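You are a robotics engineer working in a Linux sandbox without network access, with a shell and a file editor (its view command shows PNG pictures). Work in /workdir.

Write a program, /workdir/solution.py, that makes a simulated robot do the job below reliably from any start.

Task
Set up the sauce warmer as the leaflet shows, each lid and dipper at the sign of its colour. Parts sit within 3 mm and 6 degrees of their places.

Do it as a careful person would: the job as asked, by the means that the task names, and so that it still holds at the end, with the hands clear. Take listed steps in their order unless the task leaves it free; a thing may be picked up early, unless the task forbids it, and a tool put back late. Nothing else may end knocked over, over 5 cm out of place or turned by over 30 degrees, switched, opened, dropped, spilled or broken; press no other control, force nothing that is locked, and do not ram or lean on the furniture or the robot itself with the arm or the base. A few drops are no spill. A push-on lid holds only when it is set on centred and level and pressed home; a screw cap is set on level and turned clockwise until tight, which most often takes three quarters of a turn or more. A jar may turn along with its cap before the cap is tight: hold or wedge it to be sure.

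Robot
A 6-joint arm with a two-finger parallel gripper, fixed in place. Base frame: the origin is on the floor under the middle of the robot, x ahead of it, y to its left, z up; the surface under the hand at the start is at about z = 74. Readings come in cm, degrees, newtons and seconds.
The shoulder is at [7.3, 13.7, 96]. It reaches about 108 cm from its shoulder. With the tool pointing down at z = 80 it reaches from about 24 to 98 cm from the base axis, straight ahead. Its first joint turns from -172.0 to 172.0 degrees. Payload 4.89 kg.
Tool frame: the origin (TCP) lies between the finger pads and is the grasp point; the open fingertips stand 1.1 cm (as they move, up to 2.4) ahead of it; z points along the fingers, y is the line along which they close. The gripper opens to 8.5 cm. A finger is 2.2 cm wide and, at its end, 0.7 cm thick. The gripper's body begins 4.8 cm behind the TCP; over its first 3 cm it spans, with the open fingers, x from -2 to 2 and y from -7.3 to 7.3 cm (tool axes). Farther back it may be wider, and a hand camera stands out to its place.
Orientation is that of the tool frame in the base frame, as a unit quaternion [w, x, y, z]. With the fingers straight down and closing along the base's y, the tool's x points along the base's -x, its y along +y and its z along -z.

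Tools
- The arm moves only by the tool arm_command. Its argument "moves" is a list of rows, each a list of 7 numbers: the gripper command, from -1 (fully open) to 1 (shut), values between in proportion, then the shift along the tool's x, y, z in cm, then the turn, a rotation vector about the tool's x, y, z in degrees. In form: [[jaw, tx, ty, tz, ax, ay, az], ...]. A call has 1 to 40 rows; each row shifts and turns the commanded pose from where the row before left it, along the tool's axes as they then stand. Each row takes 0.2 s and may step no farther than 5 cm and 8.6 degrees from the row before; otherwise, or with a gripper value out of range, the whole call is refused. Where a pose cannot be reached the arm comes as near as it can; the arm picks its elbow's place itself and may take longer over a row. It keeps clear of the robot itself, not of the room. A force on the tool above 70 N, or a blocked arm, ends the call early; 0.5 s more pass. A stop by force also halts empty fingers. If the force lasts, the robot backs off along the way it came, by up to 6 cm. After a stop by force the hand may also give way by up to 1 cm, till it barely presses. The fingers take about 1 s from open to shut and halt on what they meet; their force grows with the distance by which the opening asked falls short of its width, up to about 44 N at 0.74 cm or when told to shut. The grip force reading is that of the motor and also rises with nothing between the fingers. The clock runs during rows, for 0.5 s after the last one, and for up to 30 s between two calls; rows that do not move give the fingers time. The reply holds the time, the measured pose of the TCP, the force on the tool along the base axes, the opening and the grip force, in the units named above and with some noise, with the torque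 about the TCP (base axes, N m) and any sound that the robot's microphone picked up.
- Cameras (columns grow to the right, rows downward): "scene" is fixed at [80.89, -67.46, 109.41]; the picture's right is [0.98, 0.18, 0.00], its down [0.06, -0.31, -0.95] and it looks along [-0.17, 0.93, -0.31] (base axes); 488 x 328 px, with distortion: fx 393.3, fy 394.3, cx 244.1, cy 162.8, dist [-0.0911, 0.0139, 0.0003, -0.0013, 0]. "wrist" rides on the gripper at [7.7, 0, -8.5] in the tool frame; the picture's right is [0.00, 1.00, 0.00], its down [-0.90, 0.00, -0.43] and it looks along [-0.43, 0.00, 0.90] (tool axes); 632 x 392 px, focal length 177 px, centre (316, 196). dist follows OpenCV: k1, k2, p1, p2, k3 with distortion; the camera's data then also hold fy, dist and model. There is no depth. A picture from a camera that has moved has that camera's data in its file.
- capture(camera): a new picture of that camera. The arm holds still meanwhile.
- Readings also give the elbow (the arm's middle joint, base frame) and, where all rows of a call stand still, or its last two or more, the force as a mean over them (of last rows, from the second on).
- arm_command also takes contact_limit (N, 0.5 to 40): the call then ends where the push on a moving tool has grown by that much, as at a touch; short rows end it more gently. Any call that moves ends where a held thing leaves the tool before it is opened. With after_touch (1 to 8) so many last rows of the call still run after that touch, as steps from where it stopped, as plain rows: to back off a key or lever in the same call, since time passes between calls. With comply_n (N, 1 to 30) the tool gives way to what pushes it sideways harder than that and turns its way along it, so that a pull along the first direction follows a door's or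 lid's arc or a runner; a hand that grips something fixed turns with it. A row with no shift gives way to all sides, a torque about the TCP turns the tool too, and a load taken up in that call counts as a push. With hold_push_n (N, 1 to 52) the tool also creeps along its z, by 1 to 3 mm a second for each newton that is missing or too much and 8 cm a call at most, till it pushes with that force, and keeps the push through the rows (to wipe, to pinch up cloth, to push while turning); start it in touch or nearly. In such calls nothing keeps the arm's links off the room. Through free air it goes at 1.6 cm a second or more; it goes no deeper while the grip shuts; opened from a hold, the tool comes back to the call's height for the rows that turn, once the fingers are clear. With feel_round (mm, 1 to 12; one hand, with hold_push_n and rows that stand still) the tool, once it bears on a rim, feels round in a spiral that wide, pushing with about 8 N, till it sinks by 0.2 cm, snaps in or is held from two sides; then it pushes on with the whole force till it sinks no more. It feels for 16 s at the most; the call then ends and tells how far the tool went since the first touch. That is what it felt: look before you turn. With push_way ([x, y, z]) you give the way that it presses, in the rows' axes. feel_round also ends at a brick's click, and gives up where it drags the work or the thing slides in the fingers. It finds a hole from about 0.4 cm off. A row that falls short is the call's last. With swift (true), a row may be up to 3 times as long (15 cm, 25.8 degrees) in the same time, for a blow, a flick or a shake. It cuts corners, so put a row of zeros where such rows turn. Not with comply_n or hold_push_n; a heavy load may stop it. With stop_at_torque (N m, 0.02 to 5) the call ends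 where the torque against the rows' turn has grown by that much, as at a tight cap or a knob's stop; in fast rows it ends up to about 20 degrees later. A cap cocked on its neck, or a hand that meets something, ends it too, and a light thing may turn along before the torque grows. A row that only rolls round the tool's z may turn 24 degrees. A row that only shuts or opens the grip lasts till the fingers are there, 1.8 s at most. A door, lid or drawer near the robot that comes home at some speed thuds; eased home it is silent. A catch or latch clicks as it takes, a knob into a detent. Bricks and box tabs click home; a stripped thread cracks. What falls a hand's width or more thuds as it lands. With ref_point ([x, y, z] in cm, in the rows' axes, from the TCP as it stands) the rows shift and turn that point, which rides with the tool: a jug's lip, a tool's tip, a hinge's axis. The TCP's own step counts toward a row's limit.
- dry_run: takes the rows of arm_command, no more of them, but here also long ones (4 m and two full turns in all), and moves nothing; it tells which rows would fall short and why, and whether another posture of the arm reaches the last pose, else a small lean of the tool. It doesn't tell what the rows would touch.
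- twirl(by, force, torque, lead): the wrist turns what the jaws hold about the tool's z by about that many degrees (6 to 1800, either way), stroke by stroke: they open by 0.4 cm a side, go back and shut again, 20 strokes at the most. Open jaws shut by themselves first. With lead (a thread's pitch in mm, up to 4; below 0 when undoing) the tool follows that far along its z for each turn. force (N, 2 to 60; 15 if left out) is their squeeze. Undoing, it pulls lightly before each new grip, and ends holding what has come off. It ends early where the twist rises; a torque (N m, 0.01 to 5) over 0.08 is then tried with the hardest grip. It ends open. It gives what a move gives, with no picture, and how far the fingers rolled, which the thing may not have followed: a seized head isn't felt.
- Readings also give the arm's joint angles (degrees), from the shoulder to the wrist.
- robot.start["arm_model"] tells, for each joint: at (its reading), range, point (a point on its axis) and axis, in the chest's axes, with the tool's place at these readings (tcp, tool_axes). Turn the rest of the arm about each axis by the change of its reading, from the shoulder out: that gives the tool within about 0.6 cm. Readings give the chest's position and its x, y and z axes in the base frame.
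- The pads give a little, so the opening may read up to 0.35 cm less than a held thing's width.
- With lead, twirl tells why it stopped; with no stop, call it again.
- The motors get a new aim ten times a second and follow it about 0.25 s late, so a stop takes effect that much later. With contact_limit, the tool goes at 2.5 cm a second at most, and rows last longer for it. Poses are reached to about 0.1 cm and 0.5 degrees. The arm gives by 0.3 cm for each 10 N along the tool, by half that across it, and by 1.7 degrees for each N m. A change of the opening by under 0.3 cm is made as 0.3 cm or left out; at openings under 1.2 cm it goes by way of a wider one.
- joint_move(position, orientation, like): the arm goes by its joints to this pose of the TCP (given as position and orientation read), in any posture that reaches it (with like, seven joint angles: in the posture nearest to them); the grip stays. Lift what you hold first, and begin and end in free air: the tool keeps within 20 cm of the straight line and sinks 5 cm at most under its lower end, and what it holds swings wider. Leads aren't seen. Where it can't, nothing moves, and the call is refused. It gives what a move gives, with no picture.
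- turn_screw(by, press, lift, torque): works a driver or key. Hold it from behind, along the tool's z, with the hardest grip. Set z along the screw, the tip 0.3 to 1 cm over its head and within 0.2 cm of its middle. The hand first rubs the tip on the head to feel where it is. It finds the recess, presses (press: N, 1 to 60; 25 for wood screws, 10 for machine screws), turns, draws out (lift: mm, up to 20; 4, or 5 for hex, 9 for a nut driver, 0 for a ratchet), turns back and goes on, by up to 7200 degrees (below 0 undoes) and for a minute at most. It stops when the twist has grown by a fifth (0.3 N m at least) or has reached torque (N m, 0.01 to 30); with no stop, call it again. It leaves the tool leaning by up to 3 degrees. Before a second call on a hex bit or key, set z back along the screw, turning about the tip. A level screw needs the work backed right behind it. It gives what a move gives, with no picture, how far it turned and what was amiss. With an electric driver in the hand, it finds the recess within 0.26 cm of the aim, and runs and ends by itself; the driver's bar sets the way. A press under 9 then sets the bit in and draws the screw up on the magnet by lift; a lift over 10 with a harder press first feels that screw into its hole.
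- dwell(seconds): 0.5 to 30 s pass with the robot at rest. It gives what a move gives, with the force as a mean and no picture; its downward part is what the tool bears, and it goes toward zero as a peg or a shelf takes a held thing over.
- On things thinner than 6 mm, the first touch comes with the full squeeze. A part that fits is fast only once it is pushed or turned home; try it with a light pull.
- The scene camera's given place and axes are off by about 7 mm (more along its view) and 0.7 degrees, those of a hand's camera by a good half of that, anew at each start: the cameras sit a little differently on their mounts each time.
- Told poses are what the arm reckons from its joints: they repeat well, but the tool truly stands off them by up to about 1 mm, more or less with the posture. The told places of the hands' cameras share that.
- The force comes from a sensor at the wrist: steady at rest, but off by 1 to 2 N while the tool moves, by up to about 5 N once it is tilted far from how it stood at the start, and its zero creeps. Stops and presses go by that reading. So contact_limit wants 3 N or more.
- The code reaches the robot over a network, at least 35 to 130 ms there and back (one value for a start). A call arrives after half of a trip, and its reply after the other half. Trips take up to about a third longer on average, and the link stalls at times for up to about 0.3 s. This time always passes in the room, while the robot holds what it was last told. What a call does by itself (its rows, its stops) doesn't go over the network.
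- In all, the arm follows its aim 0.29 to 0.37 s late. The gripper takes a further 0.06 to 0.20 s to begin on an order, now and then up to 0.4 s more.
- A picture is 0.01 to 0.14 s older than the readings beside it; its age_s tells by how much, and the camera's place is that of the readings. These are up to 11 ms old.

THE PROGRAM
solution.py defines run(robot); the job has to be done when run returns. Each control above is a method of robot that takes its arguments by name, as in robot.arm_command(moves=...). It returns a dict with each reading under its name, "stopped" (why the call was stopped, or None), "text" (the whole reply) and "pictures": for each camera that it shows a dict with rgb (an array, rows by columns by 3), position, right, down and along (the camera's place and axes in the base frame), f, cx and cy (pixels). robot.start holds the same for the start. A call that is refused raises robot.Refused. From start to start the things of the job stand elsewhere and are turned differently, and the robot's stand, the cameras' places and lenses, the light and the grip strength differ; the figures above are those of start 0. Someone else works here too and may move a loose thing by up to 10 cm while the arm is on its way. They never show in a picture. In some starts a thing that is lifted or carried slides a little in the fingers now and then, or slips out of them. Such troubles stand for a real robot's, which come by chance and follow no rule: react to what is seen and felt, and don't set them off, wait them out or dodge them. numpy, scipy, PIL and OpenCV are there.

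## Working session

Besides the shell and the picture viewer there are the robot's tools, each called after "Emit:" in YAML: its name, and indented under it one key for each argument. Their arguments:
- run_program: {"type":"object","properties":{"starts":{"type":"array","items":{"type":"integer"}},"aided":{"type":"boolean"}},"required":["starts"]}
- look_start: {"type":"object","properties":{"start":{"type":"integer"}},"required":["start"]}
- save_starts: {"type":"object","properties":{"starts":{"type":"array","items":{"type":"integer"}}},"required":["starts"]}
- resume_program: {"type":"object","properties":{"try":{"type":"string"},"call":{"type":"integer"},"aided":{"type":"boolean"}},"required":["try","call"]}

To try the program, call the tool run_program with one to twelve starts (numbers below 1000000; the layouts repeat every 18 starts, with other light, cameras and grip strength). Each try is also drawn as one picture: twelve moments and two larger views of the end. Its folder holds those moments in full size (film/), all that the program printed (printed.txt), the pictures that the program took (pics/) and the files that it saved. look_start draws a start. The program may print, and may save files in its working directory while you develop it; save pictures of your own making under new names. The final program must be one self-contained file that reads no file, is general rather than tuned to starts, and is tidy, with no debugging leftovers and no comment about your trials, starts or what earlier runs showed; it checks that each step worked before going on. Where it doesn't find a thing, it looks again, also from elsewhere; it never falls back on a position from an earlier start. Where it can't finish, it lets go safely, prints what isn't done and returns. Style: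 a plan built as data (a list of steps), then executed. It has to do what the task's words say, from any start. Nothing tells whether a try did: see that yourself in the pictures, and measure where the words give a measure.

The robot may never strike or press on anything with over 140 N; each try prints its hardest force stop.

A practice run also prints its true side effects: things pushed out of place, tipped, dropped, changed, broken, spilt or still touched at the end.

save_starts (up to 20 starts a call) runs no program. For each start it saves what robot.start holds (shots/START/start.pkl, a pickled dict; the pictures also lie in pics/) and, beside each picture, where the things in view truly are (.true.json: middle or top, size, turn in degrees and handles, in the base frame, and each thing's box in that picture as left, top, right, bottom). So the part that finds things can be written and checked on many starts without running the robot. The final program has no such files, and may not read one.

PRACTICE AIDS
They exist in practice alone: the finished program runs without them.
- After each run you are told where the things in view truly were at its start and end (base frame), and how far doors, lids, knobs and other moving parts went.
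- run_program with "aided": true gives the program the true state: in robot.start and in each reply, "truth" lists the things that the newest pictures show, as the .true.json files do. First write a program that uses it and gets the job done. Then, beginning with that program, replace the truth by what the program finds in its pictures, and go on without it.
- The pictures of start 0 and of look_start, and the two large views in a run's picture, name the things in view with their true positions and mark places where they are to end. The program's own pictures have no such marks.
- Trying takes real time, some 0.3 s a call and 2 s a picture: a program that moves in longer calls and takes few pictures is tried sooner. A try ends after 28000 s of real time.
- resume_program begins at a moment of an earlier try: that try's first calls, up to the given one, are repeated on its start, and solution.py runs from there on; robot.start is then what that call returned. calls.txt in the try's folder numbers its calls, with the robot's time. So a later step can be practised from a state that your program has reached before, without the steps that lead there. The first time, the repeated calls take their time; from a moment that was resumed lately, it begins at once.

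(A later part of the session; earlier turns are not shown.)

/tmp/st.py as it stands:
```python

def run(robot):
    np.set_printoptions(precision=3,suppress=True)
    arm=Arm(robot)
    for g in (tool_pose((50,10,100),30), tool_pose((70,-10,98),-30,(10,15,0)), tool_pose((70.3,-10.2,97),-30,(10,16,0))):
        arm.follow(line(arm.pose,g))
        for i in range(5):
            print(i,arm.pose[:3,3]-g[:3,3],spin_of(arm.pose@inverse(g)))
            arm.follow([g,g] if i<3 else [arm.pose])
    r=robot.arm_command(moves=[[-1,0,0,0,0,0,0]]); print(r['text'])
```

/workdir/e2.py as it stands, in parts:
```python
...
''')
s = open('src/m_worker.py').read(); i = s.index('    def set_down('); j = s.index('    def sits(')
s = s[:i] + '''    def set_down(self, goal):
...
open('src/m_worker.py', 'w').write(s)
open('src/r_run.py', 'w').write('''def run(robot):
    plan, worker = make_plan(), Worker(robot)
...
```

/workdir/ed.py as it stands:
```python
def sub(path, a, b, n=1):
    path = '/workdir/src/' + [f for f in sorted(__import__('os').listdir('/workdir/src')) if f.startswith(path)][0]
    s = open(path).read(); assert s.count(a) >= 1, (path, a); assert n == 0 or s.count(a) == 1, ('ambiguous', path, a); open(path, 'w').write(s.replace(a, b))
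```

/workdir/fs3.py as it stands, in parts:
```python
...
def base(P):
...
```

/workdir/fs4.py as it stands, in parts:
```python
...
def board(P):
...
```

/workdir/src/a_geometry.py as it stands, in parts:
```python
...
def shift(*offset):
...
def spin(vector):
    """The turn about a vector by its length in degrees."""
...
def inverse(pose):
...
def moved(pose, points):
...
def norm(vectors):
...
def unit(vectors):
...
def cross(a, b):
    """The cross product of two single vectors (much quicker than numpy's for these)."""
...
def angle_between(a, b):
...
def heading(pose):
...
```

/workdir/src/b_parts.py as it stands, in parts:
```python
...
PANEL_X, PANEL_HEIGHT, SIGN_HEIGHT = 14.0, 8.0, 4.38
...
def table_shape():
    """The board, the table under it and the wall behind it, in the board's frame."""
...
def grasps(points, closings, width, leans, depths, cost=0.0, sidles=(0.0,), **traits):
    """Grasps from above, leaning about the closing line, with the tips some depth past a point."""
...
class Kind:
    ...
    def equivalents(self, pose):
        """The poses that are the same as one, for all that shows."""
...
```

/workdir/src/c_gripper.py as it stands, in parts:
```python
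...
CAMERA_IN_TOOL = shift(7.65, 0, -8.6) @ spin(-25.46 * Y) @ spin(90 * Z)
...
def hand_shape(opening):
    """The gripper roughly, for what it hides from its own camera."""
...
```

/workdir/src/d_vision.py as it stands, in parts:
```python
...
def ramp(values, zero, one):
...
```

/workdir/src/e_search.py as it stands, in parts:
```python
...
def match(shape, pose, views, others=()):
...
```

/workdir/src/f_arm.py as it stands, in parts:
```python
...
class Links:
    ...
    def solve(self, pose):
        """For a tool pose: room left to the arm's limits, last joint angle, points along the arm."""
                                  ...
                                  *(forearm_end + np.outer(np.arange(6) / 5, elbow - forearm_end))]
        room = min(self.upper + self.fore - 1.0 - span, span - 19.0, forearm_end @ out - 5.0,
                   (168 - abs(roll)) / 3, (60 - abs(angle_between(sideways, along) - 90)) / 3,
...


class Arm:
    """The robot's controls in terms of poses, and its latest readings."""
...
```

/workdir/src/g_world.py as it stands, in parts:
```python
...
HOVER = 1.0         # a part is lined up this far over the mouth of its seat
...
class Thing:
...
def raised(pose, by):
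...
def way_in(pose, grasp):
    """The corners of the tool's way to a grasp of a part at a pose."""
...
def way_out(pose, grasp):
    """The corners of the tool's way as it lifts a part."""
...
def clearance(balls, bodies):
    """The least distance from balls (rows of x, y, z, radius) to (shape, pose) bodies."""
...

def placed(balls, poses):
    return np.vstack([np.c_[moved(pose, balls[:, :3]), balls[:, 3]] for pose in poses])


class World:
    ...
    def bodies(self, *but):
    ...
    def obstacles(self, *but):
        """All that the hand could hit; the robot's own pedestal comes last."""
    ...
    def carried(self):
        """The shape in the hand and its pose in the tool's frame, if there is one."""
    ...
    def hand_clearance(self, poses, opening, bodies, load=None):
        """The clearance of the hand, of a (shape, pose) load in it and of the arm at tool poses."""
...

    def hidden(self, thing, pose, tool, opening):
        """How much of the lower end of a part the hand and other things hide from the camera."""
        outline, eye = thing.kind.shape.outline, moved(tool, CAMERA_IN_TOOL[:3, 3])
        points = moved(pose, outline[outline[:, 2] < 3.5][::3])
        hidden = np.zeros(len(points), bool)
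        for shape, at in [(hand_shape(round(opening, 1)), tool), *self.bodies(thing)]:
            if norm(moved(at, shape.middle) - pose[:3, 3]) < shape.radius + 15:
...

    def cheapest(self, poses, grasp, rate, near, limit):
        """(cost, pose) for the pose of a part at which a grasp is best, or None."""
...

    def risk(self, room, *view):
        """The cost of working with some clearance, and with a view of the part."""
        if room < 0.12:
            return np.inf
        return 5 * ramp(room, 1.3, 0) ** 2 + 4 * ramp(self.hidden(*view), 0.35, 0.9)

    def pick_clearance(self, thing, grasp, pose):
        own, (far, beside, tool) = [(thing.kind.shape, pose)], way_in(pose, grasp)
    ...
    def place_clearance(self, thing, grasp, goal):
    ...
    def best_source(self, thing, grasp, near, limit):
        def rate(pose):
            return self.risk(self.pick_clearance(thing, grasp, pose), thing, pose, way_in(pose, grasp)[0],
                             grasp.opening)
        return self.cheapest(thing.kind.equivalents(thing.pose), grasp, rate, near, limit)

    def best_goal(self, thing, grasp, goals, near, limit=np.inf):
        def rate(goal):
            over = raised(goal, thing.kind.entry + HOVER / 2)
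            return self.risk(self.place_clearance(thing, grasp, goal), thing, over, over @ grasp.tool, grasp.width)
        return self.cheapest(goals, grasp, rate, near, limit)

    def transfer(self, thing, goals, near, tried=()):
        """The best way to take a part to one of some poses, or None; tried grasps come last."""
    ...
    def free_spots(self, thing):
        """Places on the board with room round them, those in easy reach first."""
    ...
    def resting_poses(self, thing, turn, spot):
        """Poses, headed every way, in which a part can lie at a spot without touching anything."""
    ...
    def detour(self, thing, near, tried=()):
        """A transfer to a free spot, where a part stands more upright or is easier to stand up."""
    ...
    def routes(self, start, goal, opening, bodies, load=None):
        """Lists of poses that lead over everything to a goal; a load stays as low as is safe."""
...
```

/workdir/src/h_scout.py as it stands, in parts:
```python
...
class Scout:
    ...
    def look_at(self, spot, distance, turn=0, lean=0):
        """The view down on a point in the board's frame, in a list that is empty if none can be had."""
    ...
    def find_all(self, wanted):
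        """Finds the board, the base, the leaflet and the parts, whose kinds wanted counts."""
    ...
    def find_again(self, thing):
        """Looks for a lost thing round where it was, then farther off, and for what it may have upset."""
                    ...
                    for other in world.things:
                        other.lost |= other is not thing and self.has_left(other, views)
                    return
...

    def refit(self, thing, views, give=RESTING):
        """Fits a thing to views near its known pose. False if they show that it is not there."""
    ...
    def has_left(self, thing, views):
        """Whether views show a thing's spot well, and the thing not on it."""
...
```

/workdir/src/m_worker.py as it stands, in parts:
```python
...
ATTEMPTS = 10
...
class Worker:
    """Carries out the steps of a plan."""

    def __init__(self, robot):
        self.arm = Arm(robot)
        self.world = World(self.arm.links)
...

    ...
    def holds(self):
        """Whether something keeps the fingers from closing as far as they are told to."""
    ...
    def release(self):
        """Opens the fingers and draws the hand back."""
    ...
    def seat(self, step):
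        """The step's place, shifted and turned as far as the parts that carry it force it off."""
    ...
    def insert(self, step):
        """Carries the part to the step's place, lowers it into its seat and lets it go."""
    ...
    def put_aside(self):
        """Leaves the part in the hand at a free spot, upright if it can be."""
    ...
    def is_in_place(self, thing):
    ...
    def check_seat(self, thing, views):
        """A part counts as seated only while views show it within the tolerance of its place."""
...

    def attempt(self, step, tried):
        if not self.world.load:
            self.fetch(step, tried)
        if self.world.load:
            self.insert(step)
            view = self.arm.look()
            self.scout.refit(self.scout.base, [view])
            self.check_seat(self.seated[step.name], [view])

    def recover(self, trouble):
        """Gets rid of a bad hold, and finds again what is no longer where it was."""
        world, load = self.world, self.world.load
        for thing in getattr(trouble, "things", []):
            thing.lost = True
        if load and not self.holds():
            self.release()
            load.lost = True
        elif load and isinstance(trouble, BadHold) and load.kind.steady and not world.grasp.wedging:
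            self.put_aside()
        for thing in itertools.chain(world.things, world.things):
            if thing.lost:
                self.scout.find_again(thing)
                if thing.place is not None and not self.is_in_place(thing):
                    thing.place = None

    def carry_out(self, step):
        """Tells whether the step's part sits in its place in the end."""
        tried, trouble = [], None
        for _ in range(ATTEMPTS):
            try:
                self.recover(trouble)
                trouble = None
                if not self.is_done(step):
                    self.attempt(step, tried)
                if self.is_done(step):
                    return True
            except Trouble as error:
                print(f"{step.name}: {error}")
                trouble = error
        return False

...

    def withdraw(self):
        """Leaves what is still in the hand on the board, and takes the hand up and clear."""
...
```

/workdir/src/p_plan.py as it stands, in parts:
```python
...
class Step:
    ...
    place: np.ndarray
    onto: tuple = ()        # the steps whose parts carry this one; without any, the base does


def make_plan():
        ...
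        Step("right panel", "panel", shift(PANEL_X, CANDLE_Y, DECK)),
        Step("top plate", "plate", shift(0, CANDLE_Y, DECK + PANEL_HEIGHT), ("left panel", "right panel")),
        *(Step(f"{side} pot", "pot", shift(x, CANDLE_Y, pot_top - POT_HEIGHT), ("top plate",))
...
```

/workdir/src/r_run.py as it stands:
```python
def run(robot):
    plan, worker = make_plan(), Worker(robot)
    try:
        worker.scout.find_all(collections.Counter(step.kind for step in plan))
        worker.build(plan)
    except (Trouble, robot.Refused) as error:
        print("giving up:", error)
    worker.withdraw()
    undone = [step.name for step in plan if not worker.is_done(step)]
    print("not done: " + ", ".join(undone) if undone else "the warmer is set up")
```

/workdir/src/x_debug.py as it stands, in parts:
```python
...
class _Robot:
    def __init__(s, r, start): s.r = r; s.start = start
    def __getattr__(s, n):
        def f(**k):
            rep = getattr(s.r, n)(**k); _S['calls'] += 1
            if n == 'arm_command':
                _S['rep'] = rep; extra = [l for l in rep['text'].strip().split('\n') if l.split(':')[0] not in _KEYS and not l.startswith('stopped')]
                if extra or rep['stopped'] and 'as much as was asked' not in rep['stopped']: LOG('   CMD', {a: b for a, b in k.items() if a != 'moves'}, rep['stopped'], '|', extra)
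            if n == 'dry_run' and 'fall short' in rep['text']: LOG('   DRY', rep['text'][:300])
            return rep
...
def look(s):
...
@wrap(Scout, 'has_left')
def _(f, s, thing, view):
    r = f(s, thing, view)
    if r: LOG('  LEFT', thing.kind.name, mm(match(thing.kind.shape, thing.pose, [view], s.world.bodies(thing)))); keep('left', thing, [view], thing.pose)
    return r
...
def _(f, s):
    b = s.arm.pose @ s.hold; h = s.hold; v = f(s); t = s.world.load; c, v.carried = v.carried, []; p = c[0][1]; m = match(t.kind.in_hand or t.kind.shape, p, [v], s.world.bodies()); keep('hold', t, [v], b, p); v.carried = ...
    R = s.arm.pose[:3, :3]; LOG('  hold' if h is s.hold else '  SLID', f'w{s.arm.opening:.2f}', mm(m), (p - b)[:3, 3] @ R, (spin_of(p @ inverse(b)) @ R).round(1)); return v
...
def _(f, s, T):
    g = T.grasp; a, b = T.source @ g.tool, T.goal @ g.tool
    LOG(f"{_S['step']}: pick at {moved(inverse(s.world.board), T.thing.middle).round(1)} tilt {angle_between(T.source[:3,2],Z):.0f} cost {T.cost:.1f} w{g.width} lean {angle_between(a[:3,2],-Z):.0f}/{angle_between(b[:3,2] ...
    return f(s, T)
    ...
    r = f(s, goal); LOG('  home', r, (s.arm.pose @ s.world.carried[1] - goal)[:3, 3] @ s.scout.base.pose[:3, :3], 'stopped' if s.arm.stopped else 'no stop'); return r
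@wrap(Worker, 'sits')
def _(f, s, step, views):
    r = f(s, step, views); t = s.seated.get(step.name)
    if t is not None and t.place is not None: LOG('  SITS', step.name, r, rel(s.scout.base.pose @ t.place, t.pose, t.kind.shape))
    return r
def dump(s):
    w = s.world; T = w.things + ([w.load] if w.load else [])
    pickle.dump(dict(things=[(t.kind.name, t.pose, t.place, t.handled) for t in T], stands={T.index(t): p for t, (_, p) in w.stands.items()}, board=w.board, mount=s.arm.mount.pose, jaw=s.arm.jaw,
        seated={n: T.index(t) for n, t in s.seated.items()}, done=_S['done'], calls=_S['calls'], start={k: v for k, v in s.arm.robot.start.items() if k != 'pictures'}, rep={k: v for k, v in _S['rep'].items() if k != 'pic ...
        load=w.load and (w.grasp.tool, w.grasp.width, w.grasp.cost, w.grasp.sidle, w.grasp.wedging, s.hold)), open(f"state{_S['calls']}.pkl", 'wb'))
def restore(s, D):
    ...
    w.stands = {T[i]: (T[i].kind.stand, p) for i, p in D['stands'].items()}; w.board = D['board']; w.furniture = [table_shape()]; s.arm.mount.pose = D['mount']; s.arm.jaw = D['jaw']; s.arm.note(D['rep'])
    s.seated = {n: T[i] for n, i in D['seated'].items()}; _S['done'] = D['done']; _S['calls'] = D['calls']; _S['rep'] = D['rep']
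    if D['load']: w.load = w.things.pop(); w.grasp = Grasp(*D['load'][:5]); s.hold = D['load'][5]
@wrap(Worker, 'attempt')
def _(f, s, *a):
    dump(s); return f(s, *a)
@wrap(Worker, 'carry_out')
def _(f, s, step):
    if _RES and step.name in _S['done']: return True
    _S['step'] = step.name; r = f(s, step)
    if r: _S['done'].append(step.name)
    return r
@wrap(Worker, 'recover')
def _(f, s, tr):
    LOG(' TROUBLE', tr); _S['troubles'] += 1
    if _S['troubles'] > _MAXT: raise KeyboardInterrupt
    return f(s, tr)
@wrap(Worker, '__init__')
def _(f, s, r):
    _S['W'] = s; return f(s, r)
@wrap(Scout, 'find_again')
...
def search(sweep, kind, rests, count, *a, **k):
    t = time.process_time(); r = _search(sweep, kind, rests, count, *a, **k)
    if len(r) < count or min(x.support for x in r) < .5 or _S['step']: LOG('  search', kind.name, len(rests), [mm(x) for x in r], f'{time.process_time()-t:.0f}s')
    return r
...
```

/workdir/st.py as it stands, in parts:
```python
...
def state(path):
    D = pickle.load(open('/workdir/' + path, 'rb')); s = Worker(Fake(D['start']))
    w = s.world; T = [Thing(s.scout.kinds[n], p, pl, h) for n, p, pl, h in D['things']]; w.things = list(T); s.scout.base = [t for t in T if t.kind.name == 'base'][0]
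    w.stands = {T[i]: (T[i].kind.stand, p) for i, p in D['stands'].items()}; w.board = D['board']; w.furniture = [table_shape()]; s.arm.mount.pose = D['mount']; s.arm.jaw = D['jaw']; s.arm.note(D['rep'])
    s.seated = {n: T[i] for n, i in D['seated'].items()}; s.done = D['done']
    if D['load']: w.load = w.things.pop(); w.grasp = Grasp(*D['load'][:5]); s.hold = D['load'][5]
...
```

```bash
cd /workdir; cat > e3.py <<'EOF'
from ed import sub
s = open('src/m_worker.py').read(); i = s.index('    def attempt('); j = s.index('    def withdraw(')
s = s[:i] + '''    def attempt(self, step, tried):
        if not self.world.load:
            self.fetch(step, tried)
        if self.world.load:
            self.insert(step)
            view = self.arm.look()
            self.scout.refit(self.scout.base, [view])
            self.check_seat(self.seated[step.name], [view])

    def inspect(self):
        """Looks at the warmer from all round, and checks every part that is not under another."""
        scout, spot = self.scout, moved(inverse(self.world.board), self.scout.base.middle)
        views = [view for turn in (0, -60, -120, 180, 120, 60) for view in scout.look_at(spot, 27, turn, 25)]
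        scout.refit(scout.base, views)
        done = list(filter(self.is_done, self.plan))
        for step in done:
            if not any(step.name in other.onto + other.over for other in done):
                self.check_seat(self.seated[step.name], views)

    def recover(self, trouble):
        """Gets rid of a bad hold, and finds again what is no longer where it was."""
        world, load = self.world, self.world.load
        for thing in getattr(trouble, "things", []):
            thing.lost = True
        if load and not self.holds():
            self.release()
            load.lost = True
            self.scout.find_again(load)
            self.inspect()
        elif load and isinstance(trouble, BadHold) and load.kind.steady and not world.grasp.wedging:
            self.put_aside()
        for thing in world.things * 2:
            if thing.lost:
                self.scout.find_again(thing)
                if thing.place is not None and not self.is_in_place(thing):
                    thing.place = None

    def undone(self):
        return list(itertools.filterfalse(self.is_done, self.plan))

    def build(self):
        """Does the steps in their order, going back to any whose part has left its place."""
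        attempts, tried = collections.Counter(), collections.defaultdict(list)
        step, trouble = self.plan[0], None
        while self.undone() and attempts[step] < ATTEMPTS:
            try:
                self.recover(trouble)
                trouble = None
                if self.undone():
                    step = step if self.world.load else self.undone()[0]
                    self.attempt(step, tried[step])
                if not self.undone():
                    self.inspect()
            except Trouble as error:
                print(f"{step.name}: {error}")
                trouble = error
            attempts[step] += 1

''' + s[j:]
open('src/m_worker.py', 'w').write(s)
sub('m_', '''    def __init__(self, robot):
        self.arm = Arm(robot)''', '''    def __init__(self, robot, plan):
        self.arm, self.plan = Arm(robot), plan''')
sub('h_', "other.lost |= other is not thing and self.has_left(other, views)", "other.lost |= other is not thing and other.place is None and self.has_left(other, views)")
sub('p_', '''without any, the base does
''', '''without any, the base does
    over: tuple = ()        # other steps whose parts it covers
''')
sub('p_', '''DECK + PANEL_HEIGHT), ("left panel", "right panel")),''', '''DECK + PANEL_HEIGHT), ("left panel", "right panel"),
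             tuple(f"{side} candle" for side, _, _ in places)),''')
open('src/r_run.py', 'w').write('''def run(robot):
    plan = make_plan()
    worker = Worker(robot, plan)
    try:
        worker.scout.find_all(collections.Counter(step.kind for step in plan))
        worker.build()
    except (Trouble, robot.Refused) as error:
        print("giving up:", error)
    worker.withdraw()
    undone = [step.name for step in worker.undone()]
    print("not done: " + ", ".join(undone) if undone else "the warmer is set up")
''')
# ---- debug
sub('x_', "_S['calls'] += 1\n", "_S['calls'] += 1\n            if isinstance(rep, dict) and rep.get('truth'): _S['truth'] = rep['truth']\n")
sub('x_', "def __init__(s, r, start): s.r = r; s.start = start", "def __init__(s, r, start): s.r = r; s.start = start; s.Refused = r.Refused")
sub('x_', "LOG('   DRY', rep['text'][:300])", "LOG('   DRY', rep['text'][:100])")
sub('x_', '''def _(f, s, thing, view):
    r = f(s, thing, view)
    if r: LOG('  LEFT', thing.kind.name, mm(match(thing.kind.shape, thing.pose, [view], s.world.bodies(thing)))); keep('left', thing, [view], thing.pose)''', '''def _(f, s, thing, views):
    r = f(s, thing, views)
    if r: LOG('  LEFT', thing.kind.name, mm(match(thing.kind.shape, thing.pose, views, s.world.bodies(thing)))); keep('left', thing, views, thing.pose)''')
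sub('x_', "match(t.kind.in_hand or t.kind.shape", "match(s.world.grasp.profile or t.kind.shape")
sub('x_', '''/{s.world.place_clearance(T.thing,g,T.goal):.1f}")''', '''/{s.world.place_clearance(T.thing,g,T.goal):.1f} hid {s.world.hidden(T.thing, raised(T.goal, T.thing.kind.entry + .5), raised(b, T.thing.kind.entry + .5), g.width):.1f}")''')
sub('x_', '''@wrap(Worker, 'sits')
def _(f, s, step, views):
    r = f(s, step, views); t = s.seated.get(step.name)
    if t is not None and t.place is not None: LOG('  SITS', step.name, r, rel(s.scout.base.pose @ t.place, t.pose, t.kind.shape))
    return r''', '''def truly(t):
    T = [u for u in _S.get('truth', []) if all(w in u['name'] for w in t.kind.name.split())]
    if not T: return ''
    u = min(T, key=lambda u: norm(u['centre'] - t.middle)); R = _S['W'].scout.base.pose[:3, :3]; B = [b for b in _S['truth'] if 'base' in b['name']]
    if B: _S['tb'] = shift(*B[0]['centre'][:2], B[0]['foot_top_z'][0]) @ spin(B[0]['yaw'] * Z)
    return f"| true {(u['centre'] - t.middle) @ R} tilt {u['tilt']}" + (f" inbase {(u['centre'] - _S['tb'][:3, 3]) @ spin(heading(_S['W'].scout.base.pose) * Z)[:3, :3]}" if 'tb' in _S and t.place is not None else '')
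@wrap(Worker, 'check_seat')
def _(f, s, t, views):
    p = t.place; f(s, t, views); q, t.place = t.place, p
    LOG('  SITS', t.kind.name, q is not None and not t.lost, rel(s.scout.base.pose @ p, t.pose, t.kind.shape), truly(t)); t.place = q
@wrap(Scout, 'examine')
def _(f, s, t, pose, views):
    n = len(views); f(s, t, pose, views); keep('exam', t, views[n:] or views, pose); LOG('  examine', t.kind.name, not t.lost, mm(match(t.kind.shape, t.pose, views[n:] or views, s.world.bodies(t))), rel(pose, t.pose, t.kind.shape), truly(t))''')
sub('x_', "t.place, t.handled)", "t.place, t.lost)")
sub('x_', "done=_S['done'], ", "")
sub('x_', "load=w.load and (w.grasp.tool, w.grasp.width, w.grasp.cost, w.grasp.sidle, w.grasp.wedging, s.hold))", "v2=1, load=w.load and (w.grasp.tool, w.grasp.width, w.grasp.cost, w.grasp.sidle, w.grasp.wedging, s.hold))")
sub('x_', "Thing(s.scout.kinds[n], p, pl, h) for", "Thing(s.scout.kinds[n], p, pl, h and 'v2' in D) for")
sub('x_', "_S['done'] = D['done']; ", "")
sub('x_', '''def _(f, s, *a):
    dump(s); return f(s, *a)
@wrap(Worker, 'carry_out')
def _(f, s, step):
    if _RES and step.name in _S['done']: return True
    _S['step'] = step.name; r = f(s, step)
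    if r: _S['done'].append(step.name)
    return r
''', '''def _(f, s, step, tried):
    dump(s); _S['step'] = step.name; return f(s, step, tried)
''')
sub('x_', '''    LOG(' TROUBLE', tr); _S['troubles'] += 1
''', '''    if tr: LOG(' TROUBLE', tr, moved(inverse(s.world.board), s.arm.pose[:3, 3]).round(1)); _S['troubles'] += 1
''')
sub('x_', '''def _(f, s, r):
    _S['W'] = s; return f(s, r)''', '''def _(f, s, *a):
    _S['W'] = s; return f(s, *a)''')
sub('x_', "if len(r) < count or min(x.support for x in r) < .5 or _S['step']:", "if len(r) < count or min(x.support for x in r) < .45 or _S['step']:")
s = open('st.py').read().replace("Worker(Fake(D['start']))", "Worker(Fake(D['start']), make_plan())").replace("p, pl, h) for", "p, pl, h and 'v2' in D) for").replace("; s.done = D['done']", "")
open('st.py', 'w').write(s)
EOF
python3 e3.py && ./build.sh src/x_debug.py; cat > t16.py <<'EOF'
from st import *
import time
def describe(W,T,name):
    w=W.world; g=T.grasp; a,b=T.source@g.tool,T.goal@g.tool; up=T.thing.kind.entry+.5
    cam=moved(inverse(W.scout.base.pose),moved(b,CAMERA_IN_TOOL[:3,3]))-moved(inverse(W.scout.base.pose),b[:3,3])
    return f"{name:14s} cost {T.cost:.1f} w{g.width} lean {angle_between(a[:3,2],-Z):.0f}/{angle_between(b[:3,2],-Z):.0f} clr {w.pick_clearance(T.thing,g,T.source):.1f}/{w.place_clearance(T.thing,g,T.goal):.1f} hid {w.hidden(T.thing,T.source,way_in(T.source,g)[0],g.opening):.2f}/{w.hidden(T.thing,raised(T.goal,up),raised(b,up),g.width):.2f} cam {cam[:2].round()}"
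def simulate(W,verbose=True):
    w=W.world; near=W.arm.pose; bad=[]
    for step in W.plan:
        if W.is_done(step): continue
        for k in range(3):
            t0=time.time(); kind=W.scout.kinds[step.kind]; things=[t for t in w.things if t.kind is kind and t not in W.seated.values()]; goals=kind.equivalents(W.seat(step))
            direct=[T for t in things if (T:=w.transfer(t,goals,near))]
            T=min(direct,key=lambda o:o.cost) if direct else next(filter(None,(w.detour(t,near) for t in things)),None)
            if T is None: print(step.name,'NO GRASP'); return
            t1=time.time(); d=describe(W,T,step.name+('' if direct else '*')); g=T.grasp; far=way_in(T.source,g)[0]
            r1=next(w.routes(near,far,g.opening,w.obstacles()),None); w.things.remove(T.thing); w.load,w.grasp=T.thing,g
            s,e=way_out(T.source,g)[-1],raised(T.goal@g.tool,kind.entry*bool(direct)+2); r2=next(w.routes(s,e,g.width,w.obstacles(),w.carried),None)
            low=[moved(p@w.carried[1],kind.shape.outline)[:,2].min()-75 for p in r2] if r2 else [0]
            if verbose or T.cost>4 or not(r1 and r2) or not direct: print(d,'route',r1 and len(r1),r2 and len(r2),f'h {np.median(low):.0f}/{max(low):.0f} {t1-t0:.1f}s {time.time()-t1:.1f}s')
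            w.load=None; w.things.append(T.thing); T.thing.pose=T.goal; near=T.goal@g.tool@shift(0,0,-6)
            if direct: T.thing.place=inverse(W.scout.base.pose)@T.goal; W.seated[step.name]=T.thing; break
if __name__=='__main__':
    for a in sys.argv[1:]: simulate(state(a))
EOF
python3 t16.py runs/027_start5/state51.pkl
```

```text
1990 solution.py
left candle    cost 1.2 w4.38 lean 2/0 clr 1.2/0.9 hid 0.00/0.00 cam [7. 2.] route 12 8 h 6/6 9.7s 0.1s
middle candle  cost 1.4 w4.38 lean 2/0 clr 1.3/0.9 hid 0.00/0.00 cam [-4. -7.] route 25 10 h 6/6 8.1s 0.2s
right candle   cost 4.8 w4.38 lean 16/36 clr 1.2/0.4 hid 0.00/0.00 cam [ 0. -1.] route 12 14 h 5/6 4.8s 0.1s
left panel     cost 3.6 w0.5 lean 0/0 clr 3.0/3.0 hid 0.83/0.00 cam [ 0. -8.] route 12 15 h 7/8 3.1s 0.2s
right panel    cost 3.6 w0.5 lean 0/0 clr 1.7/3.0 hid 0.83/0.00 cam [ 0. -8.] route 15 7 h 6/8 1.7s 0.1s
top plate      cost 3.0 w1.45 lean 43/43 clr 0.7/3.0 hid 0.07/0.30 cam [ 6. -8.] route 19 25 h 12/14 0.2s 0.4s
left pot       cost 0.0 w8.3 lean 0/0 clr 3.0/2.0 hid 0.00/0.00 cam [ 5. -5.] route 22 14 h 12/15 0.3s 0.2s
middle pot     cost 0.0 w8.3 lean 0/0 clr 3.0/2.0 hid 0.00/0.00 cam [ 5. -5.] route 15 15 h 13/15 0.1s 0.2s
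right pot      cost 0.3 w8.3 lean 13/0 clr 3.0/1.9 hid 0.00/0.00 cam [ 5. -5.] route 20 22 h 12/14 0.1s 0.3s
yellow lid     cost 0.6 w2.2 lean 1/0 clr 1.3/0.9 hid 0.00/0.26 cam [ 7. -2.] route 16 22 h 14/18 0.6s 0.4s
green lid      cost 0.6 w2.2 lean 1/0 clr 1.4/0.9 hid 0.00/0.26 cam [ 7. -4.] route 23 19 h 14/18 0.5s 0.4s
red lid        cost 0.6 w2.2 lean 1/0 clr 1.3/0.9 hid 0.00/0.26 cam [ 5. -5.] route 20 16 h 9/15 0.5s 0.2s
yellow dipper  cost 0.3 w1.2 lean 1/0 clr 3.0/3.0 hid 0.00/0.00 cam [-8.  0.] route 11 18 h 6/13 0.1s 0.3s
green dipper   cost 0.2 w1.2 lean 1/0 clr 2.9/3.0 hid 0.00/0.00 cam [-8.  0.] route 16 16 h 12/16 0.0s 0.4s
red dipper     cost 0.1 w1.2 lean 0/0 clr 3.0/3.0 hid 0.00/0.00 cam [-8. -0.] route 14 13 h 8/13 0.0s 0.2s
yellow sign    cost 6.7 w5.2 lean 12/12 clr 1.3/0.8 hid 1.00/0.00 cam [ 0. -9.] route 21 34 h 7/13 1.9s 0.4s
green sign     cost 6.4 w5.2 lean 15/12 clr 1.3/0.8 hid 1.00/0.00 cam [ 0. -9.] route 16 15 h 6/13 2.0s 0.2s
red sign       cost 6.4 w5.2 lean 14/12 clr 1.3/0.8 hid 1.00/0.00 cam [ 0. -9.] route 11 11 h 8/13 2.0s 0.1s
```

```bash
cd /workdir; cat > e4.py <<'EOF'
from ed import sub
sub('g_', '''    def risk(self, room, *view):
        """The cost of working with some clearance, and with a view of the part."""
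        if room < 0.12:
            return np.inf
        return 5 * ramp(room, 1.3, 0) ** 2 + 4 * ramp(self.hidden(*view), 0.35, 0.9)

''', '')
sub('g_', '''def placed(balls, poses):''', '''def risk(room):
    """The cost of working with some clearance."""
    return 5 * ramp(room, 1.3, 0) ** 2 if room > 0.12 else np.inf


def placed(balls, poses):''')
sub('g_', '''        def rate(pose):
            return self.risk(self.pick_clearance(thing, grasp, pose), thing, pose, way_in(pose, grasp)[0],
                             grasp.opening)
        return self.cheapest(thing.kind.equivalents(thing.pose), grasp, rate, near, limit)
''', '''        return self.cheapest(thing.kind.equivalents(thing.pose), grasp,
                             lambda pose: risk(self.pick_clearance(thing, grasp, pose)), near, limit)
''')
sub('g_', '''            over = raised(goal, thing.kind.entry + HOVER / 2)
            return self.risk(self.place_clearance(thing, grasp, goal), thing, over, over @ grasp.tool, grasp.width)
''', '''            cost = risk(self.place_clearance(thing, grasp, goal))
            return cost if cost > limit else cost + 4 * ramp(
                self.hidden(thing, raised(goal, thing.kind.entry + HOVER / 2), grasp), 0.35, 0.9)
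''')
sub('g_', "def hidden(self, thing, pose, tool, opening):", "def hidden(self, thing, pose, grasp):")
sub('g_', '''        outline, eye = thing.kind.shape.outline, moved(tool, CAMERA_IN_TOOL[:3, 3])
''', '''        outline, tool = thing.kind.shape.outline, pose @ grasp.tool
        eye = moved(tool, CAMERA_IN_TOOL[:3, 3])
''')
sub('g_', "hand_shape(round(opening, 1))", "hand_shape(grasp.width)")
sub('g_', "How much of the lower end of a part the hand", "How much of the lower end of a held part the hand")
sub('x_', "raised(T.goal, T.thing.kind.entry + .5), raised(b, T.thing.kind.entry + .5), g.width)", "raised(T.goal, T.thing.kind.entry + .5), g)")
EOF
python3 e4.py; sed -i 's|hid {w.hidden(T.thing,T.source,way_in(T.source,g)\[0\],g.opening):.2f}/{w.hidden(T.thing,raised(T.goal,up),raised(b,up),g.width):.2f}|hid {w.hidden(T.thing,raised(T.goal,up),g):.2f}|' t16.py; grep -n "def load" -A12 t4.py; python3 -c "
import pickle; d=pickle.load(open('/workdir/sv/found0.pkl','rb')); print(type(d), d.keys() if isinstance(d,dict) else [type(x) for x in d][:5]); print(str(d)[:400])"; grep -ln "found" t*.py
```

```text
7:def load(s):
8-    B,m,V=survey(s); B,P,m.pose=pickle.load(open(f'sv/cal{s}.pkl','rb')); B[2,3]=P[2,3]-.1
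9-    return B,P,V
10-def errors(s,name,k,g,B):
11-    T=[t for t in truth(s) if tname(name,t['name'])]; c=moved(g,k.shape.middle)
12-    if name=='panel': T=[dict(centre=moved(true_board(s),(21,y,4.6)),tilt=0,yaw=heading(true_board(s))) for y in (-2,10.9)]
13-    if not T: return 0.0,f'@{moved(inverse(B),c)}'
14-    t=min(T,key=lambda t:norm(c-t['centre'])); d=c-t['centre']
15-    tilt=angle_between(g[:3,2],Z); e=f"{d} t{tilt:.0f}/{t['tilt']}"
16-    if k.symmetry and t['tilt']<30: e+=f" y{wrapped((heading(g)-t['yaw'])*k.symmetry)/k.symmetry:.0f}"
17-    return norm(d),e
18-ORDER=['leaflet','plate','pot','candle']+[f'{c} {w}' for w in ('lid','sign','dipper') for c in COLOURS]+['panel']
19-if __name__=='__main__':
<class 'list'> [<class 'tuple'>, <class 'tuple'>, <class 'tuple'>, <class 'tuple'>, <class 'tuple'>]
[('leaflet', array([[ 7.24236559e-01,  3.41047525e-01, -5.99306259e-01,
         5.61939078e+01],
       [-6.89551110e-01,  3.57168318e-01, -6.30039728e-01,
         4.84563276e+01],
       [-8.20281034e-04,  8.69550101e-01,  4.93844054e-01,
         7.46319706e+01],
       [ 0.00000000e+00,  0.00000000e+00,  0.00000000e+00,
         1.00000000e+00]])), ('plate', array([[ 7.01855802e-01, -7.123182
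t4.py
t5.py
t7.py
t8.py
```

```bash
cd /workdir; cat > t17.py <<'EOF'
from t16 import *
def layout(s):
    start=pickle.load(open(f'shots/{s}/start.pkl','rb')); W=Worker(Fake(start),make_plan()); w=W.world
    B,P,m=pickle.load(open(f'sv/cal{s}.pkl','rb')); B[2,3]=P[2,3]-.1; w.board=B; w.furniture=[table_shape()]; W.scout.base=Thing(W.scout.kinds['base'],P); w.things=[W.scout.base]
    for n,p in pickle.load(open(f'sv/found{s}.pkl','rb')):
        if n=='base': continue
        t=Thing(W.scout.kinds[n],p); w.things.append(t)
        if t.kind.stand: w.stands[t]=t.kind.stand,p
    return W
if __name__=='__main__':
    for s in map(int,sys.argv[1:]): print('==',s,flush=True); simulate(layout(s),False)
EOF
(python3 t17.py 0 1 2 3 4 5 6 7 8 > v/o1.txt 2>&1 &  python3 t17.py 9 10 11 12 13 14 15 16 17 > v/o2.txt 2>&1; wait); cat v/o1.txt v/o2.txt | cut -c1-135
```

```text
== 0
yellow dipper NO GRASP
== 1
right candle   cost 8.1 w4.38 lean 41/60 clr 0.9/0.2 hid 0.00 cam [-4.  0.] route 17 30 h 6/7 3.5s 0.3s
top plate NO GRASP
== 2
== 3
yellow dipper NO GRASP
== 4
== 5
right candle   cost 4.8 w4.38 lean 17/36 clr 1.2/0.4 hid 0.00 cam [ 0. -1.] route 12 14 h 5/6 4.1s 0.1s
== 6
right pot*     cost 1.5 w8.3 lean 24/24 clr 2.8/3.0 hid 0.00 cam [ 1. -3.] route 25 22 h 5/12 3.7s 0.5s
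== 7
== 8
green lid      cost 1.0 w2.2 lean 13/0 clr 1.4/0.9 hid 0.26 cam [-7. -2.] route None 19 h 14/17 1.0s 0.7s
== 9
yellow dipper* cost 5.2 w3.6 lean 9/1 clr 0.6/1.1 hid 0.00 cam [ 6. -4.] route 16 20 h 13/17 7.5s 0.4s
yellow dipper* cost 7.5 w3.6 lean 31/60 clr 0.7/0.5 hid 0.00 cam [ 7. -9.] route 9 19 h 3/4 3.0s 0.2s
== 10
right candle   cost 7.2 w4.38 lean 31/48 clr 1.1/0.3 hid 0.00 cam [-0.  1.] route 13 20 h 6/15 2.9s 0.1s
top plate NO GRASP
== 11
== 12
== 13
== 14
green lid      cost 5.1 w2.2 lean 49/48 clr 1.1/0.9 hid 0.08 cam [-3. 11.] route 20 22 h 16/17 0.8s 0.4s
== 15
== 16
top plate NO GRASP
== 17
yellow dipper* cost 5.8 w3.6 lean 5/11 clr 1.1/0.6 hid 0.00 cam [-0. -7.] route 31 34 h 11/20 5.0s 0.7s
yellow dipper* cost 10.2 w3.6 lean 41/60 clr 0.1/0.5 hid 0.00 cam [1. 3.] route 11 22 h 3/4 1.7s 0.2s
```

```bash
cd /workdir; cat > t18.py <<'EOF'
from t17 import *
def upto(s,name):
    W=layout(s); w=W.world
    for step in W.plan:
        if step.name==name: return W,step
        t=[t for t in w.things if t.kind.name==step.kind and t.place is None][0]; t.pose=W.scout.base.pose@step.place; t.place=step.place; W.seated[step.name]=t
def why(L,pose):
    room,roll,pts=L.solve(pose); fe=pts[4]-L.shoulder; side=unit(pts[2]-pts[4]); out=cross(side,Z)
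    return f"room {room:.0f}(span {norm(fe):.0f} out {fe@out:.0f} roll {roll:.0f} q5 {angle_between(side,pose[:3,2]):.0f} mast {norm(pts[:,:2]-L.MAST).min():.0f})"
if __name__=='__main__':
  for s in (1,10,16):
    W,step=upto(s,'top plate'); w=W.world; t=named(W,'plate')[0]; print('==',s,'plate',t.pose[:3,3].round(),heading(t.pose).round(),'base',W.scout.base.pose[:3,3].round(),heading(W.scout.base.pose).round())
    for g in t.kind.grasps:
        p=t.pose; tools=[*way_in(p,g),*way_out(p,g)]; worst=min(tools,key=lambda q:w.links.solve(q)[0])
        print(f'pick {w.pick_clearance(t,g,p):.1f}',[id(x) for x in tools].index(id(worst)),why(w.links,worst),'| put',[f'{w.place_clearance(t,g,q):.1f} '+why(w.links,q@g.tool) for q in t.kind.equivalents(W.seat(step))])
EOF
python3 t18.py
```

```text
== 1 plate [39.  2. 77.] -0.0 base [ 46. -23.  75.] -90.0
pick -1.0 1 room -2(span 17 out 15 roll 66 q5 90 mast 18) | put ['3.0 room 9(span 45 out 43 roll 115 q5 69 mast 19)', '3.0 room 9(span 29 out 29 roll -44 q5 124 mast 24)']
pick -1.0 1 room -2(span 17 out 15 roll -114 q5 90 mast 18) | put ['3.0 room 9(span 45 out 43 roll -65 q5 69 mast 19)', '3.0 room 9(span 29 out 29 roll 136 q5 124 mast 24)']
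pick -1.0 6 room -11(span 8 out 8 roll 63 q5 67 mast 20) | put ['3.0 room 9(span 29 out 29 roll 136 q5 124 mast 24)', '3.0 room 9(span 45 out 43 roll -65 q5 69 mast 19)']
pick -1.0 6 room -11(span 8 out 8 roll -117 q5 67 mast 20) | put ['3.0 room 9(span 29 out 29 roll -44 q5 124 mast 24)', '3.0 room 9(span 45 out 43 roll 115 q5 69 mast 19)']
== 10 plate [39.  2. 77.] 0.0 base [ 46. -24.  75.] -90.0
pick -1.0 1 room -2(span 17 out 15 roll 66 q5 90 mast 18) | put ['3.0 room 9(span 45 out 43 roll 115 q5 69 mast 19)', '3.0 room 9(span 29 out 29 roll -44 q5 124 mast 24)']
pick -1.0 1 room -2(span 17 out 15 roll -114 q5 90 mast 18) | put ['3.0 room 9(span 45 out 43 roll -65 q5 69 mast 19)', '3.0 room 9(span 29 out 29 roll 136 q5 124 mast 24)']
pick -1.0 6 room -11(span 8 out 8 roll 63 q5 67 mast 20) | put ['3.0 room 9(span 29 out 29 roll 136 q5 124 mast 24)', '3.0 room 9(span 45 out 43 roll -65 q5 69 mast 19)']
pick -1.0 6 room -11(span 8 out 8 roll -117 q5 67 mast 20) | put ['3.0 room 9(span 29 out 29 roll -44 q5 124 mast 24)', '3.0 room 9(span 45 out 43 roll 115 q5 69 mast 19)']
== 16 plate [13. 39. 77.] 90.0 base [39. 46. 75.] -0.0
pick -1.0 1 room 5(span 24 out 23 roll 56 q5 90 mast 24) | put ['3.0 room 13(span 56 out 54 roll 115 q5 69 mast 39)', '3.0 room 9(span 39 out 39 roll -49 q5 122 mast 38)']
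pick -1.0 1 room 5(span 24 out 23 roll -124 q5 90 mast 24) | put ['3.0 room 13(span 56 out 54 roll -65 q5 69 mast 39)', '3.0 room 9(span 39 out 39 roll 131 q5 122 mast 38)']
pick -1.0 5 room -3(span 16 out 13 roll 55 q5 51 mast 31) | put ['3.0 room 9(span 39 out 39 roll 131 q5 122 mast 38)', '3.0 room 13(span 56 out 54 roll -65 q5 69 mast 39)']
pick -1.0 5 room -3(span 16 out 13 roll -125 q5 51 mast 31) | put ['3.0 room 9(span 39 out 39 roll -49 q5 122 mast 38)', '3.0 room 13(span 56 out 54 roll 115 q5 69 mast 39)']
```

```bash
cd /workdir; sed -i 's/span - 19.0/span - 14.5/' src/f_arm.py; cat > t19.py <<'EOF'
from t18 import *
W,step=upto(16,'top plate'); w=W.world; t=named(W,'plate')[0]; g=t.kind.grasps[0]; p=t.pose
far=way_in(p,g)[0]
for q in [*way_in(p,g),raised(far,3),raised(far,7),*way_out(p,g),raised(way_out(p,g)[-1],3)]: print(q[:3,3].round(),why(w.links,q),round(w.hand_clearance([raised(q,.4)],g.opening,w.obstacles(t)),1))
print(w.pick_clearance(t,g,p))
for s in (0,3,9):
    W,step=upto(s,'yellow dipper'); w=W.world; t=named(W,'yellow dipper')[0]; print(s,moved(inverse(w.board),t.middle),'up in part',t.pose[2,:3],'axis',t.pose[:3,2]@w.board[:3,:3])
    R=sorted(((w.pick_clearance(t,g,t.pose),angle_between((t.pose@g.tool)[:3,2],-Z),g.width,angle_between(g.tool[:3,2],-Z)) for g in t.kind.grasps if angle_between((t.pose@g.tool)[:3,2],-Z)<70),reverse=True)[:5]; print(np.round(R,1).tolist())
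    print([moved(inverse(w.board),x[:3,3]).round() for x in w.free_spots(t)],[len(w.resting_poses(t,0*X,x)) for x in w.free_spots(t)])
EOF
python3 t19.py
```

```text
[13. 35. 84.] room 5(span 26 out 23 roll 56 q5 90 mast 15) 3.0
[13. 35. 78.] room 9(span 24 out 23 roll 56 q5 90 mast 24) 0.9
[13. 35. 78.] room 9(span 24 out 23 roll 56 q5 90 mast 24) 0.9
[13. 35. 87.] room 2(span 27 out 23 roll 56 q5 90 mast 12) 3.0
[13. 35. 91.] room -2(span 30 out 23 roll 56 q5 90 mast 8) -1.0
[13. 35. 80.] room 15(span 30 out 29 roll 61 q5 96 mast 25) 0.8
[13. 35. 80.] room 16(span 36 out 35 roll 66 q5 101 mast 28) 1.1
[13. 35. 80.] room 14(span 48 out 48 roll 77 q5 107 mast 40) 0.7
[13. 35. 83.] room 15(span 44 out 43 roll 73 q5 105 mast 33) 3.0
[13. 35. 86.] room 15(span 45 out 43 roll 73 q5 105 mast 31) 3.0
-1.0
0 [30.75 27.25  1.02] up in part [ 0.04 -1.    0.03] axis [0.21 0.98 0.03]
[[1.1, 2.9, 3.6, 90.0], [1.1, 2.9, 3.6, 90.0], [0.8, 16.9, 3.6, 105.0], [0.8, 16.9, 3.6, 105.0], [-0.1, 31.9, 3.6, 120.0]]
[array([-36.,  10.,  -0.]), array([-36., -11.,  -0.]), array([-24.,  10.,  -0.])] [18, 18, 18]
3 [21.35 27.44  1.01] up in part [ 0.07 -1.    0.05] axis [0.01 1.   0.05]
[[0.6, 18.3, 3.6, 105.0], [0.6, 18.3, 3.6, 105.0], [0.5, 5.1, 3.6, 90.0], [0.5, 5.1, 3.6, 90.0], [0.3, 33.1, 3.6, 120.0]]
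[array([  6., -11.,   0.]), array([ -6., -11.,   0.]), array([-36.,   1.,   0.])] [18, 18, 18]
9 [30.97 27.7   0.87] up in part [-0.78 -0.63  0.02] axis [-0.06  1.    0.01]
[[0.6, 9.1, 3.6, 90.0], [0.6, 9.1, 3.6, 90.0], [0.4, 18.2, 3.6, 105.0], [0.4, 18.2, 3.6, 105.0], [-0.4, 36.8, 3.6, 120.0]]
[array([  6., -11.,  -0.]), array([ -6., -11.,  -0.]), array([-36.,   1.,  -0.])] [18, 18, 18]
```

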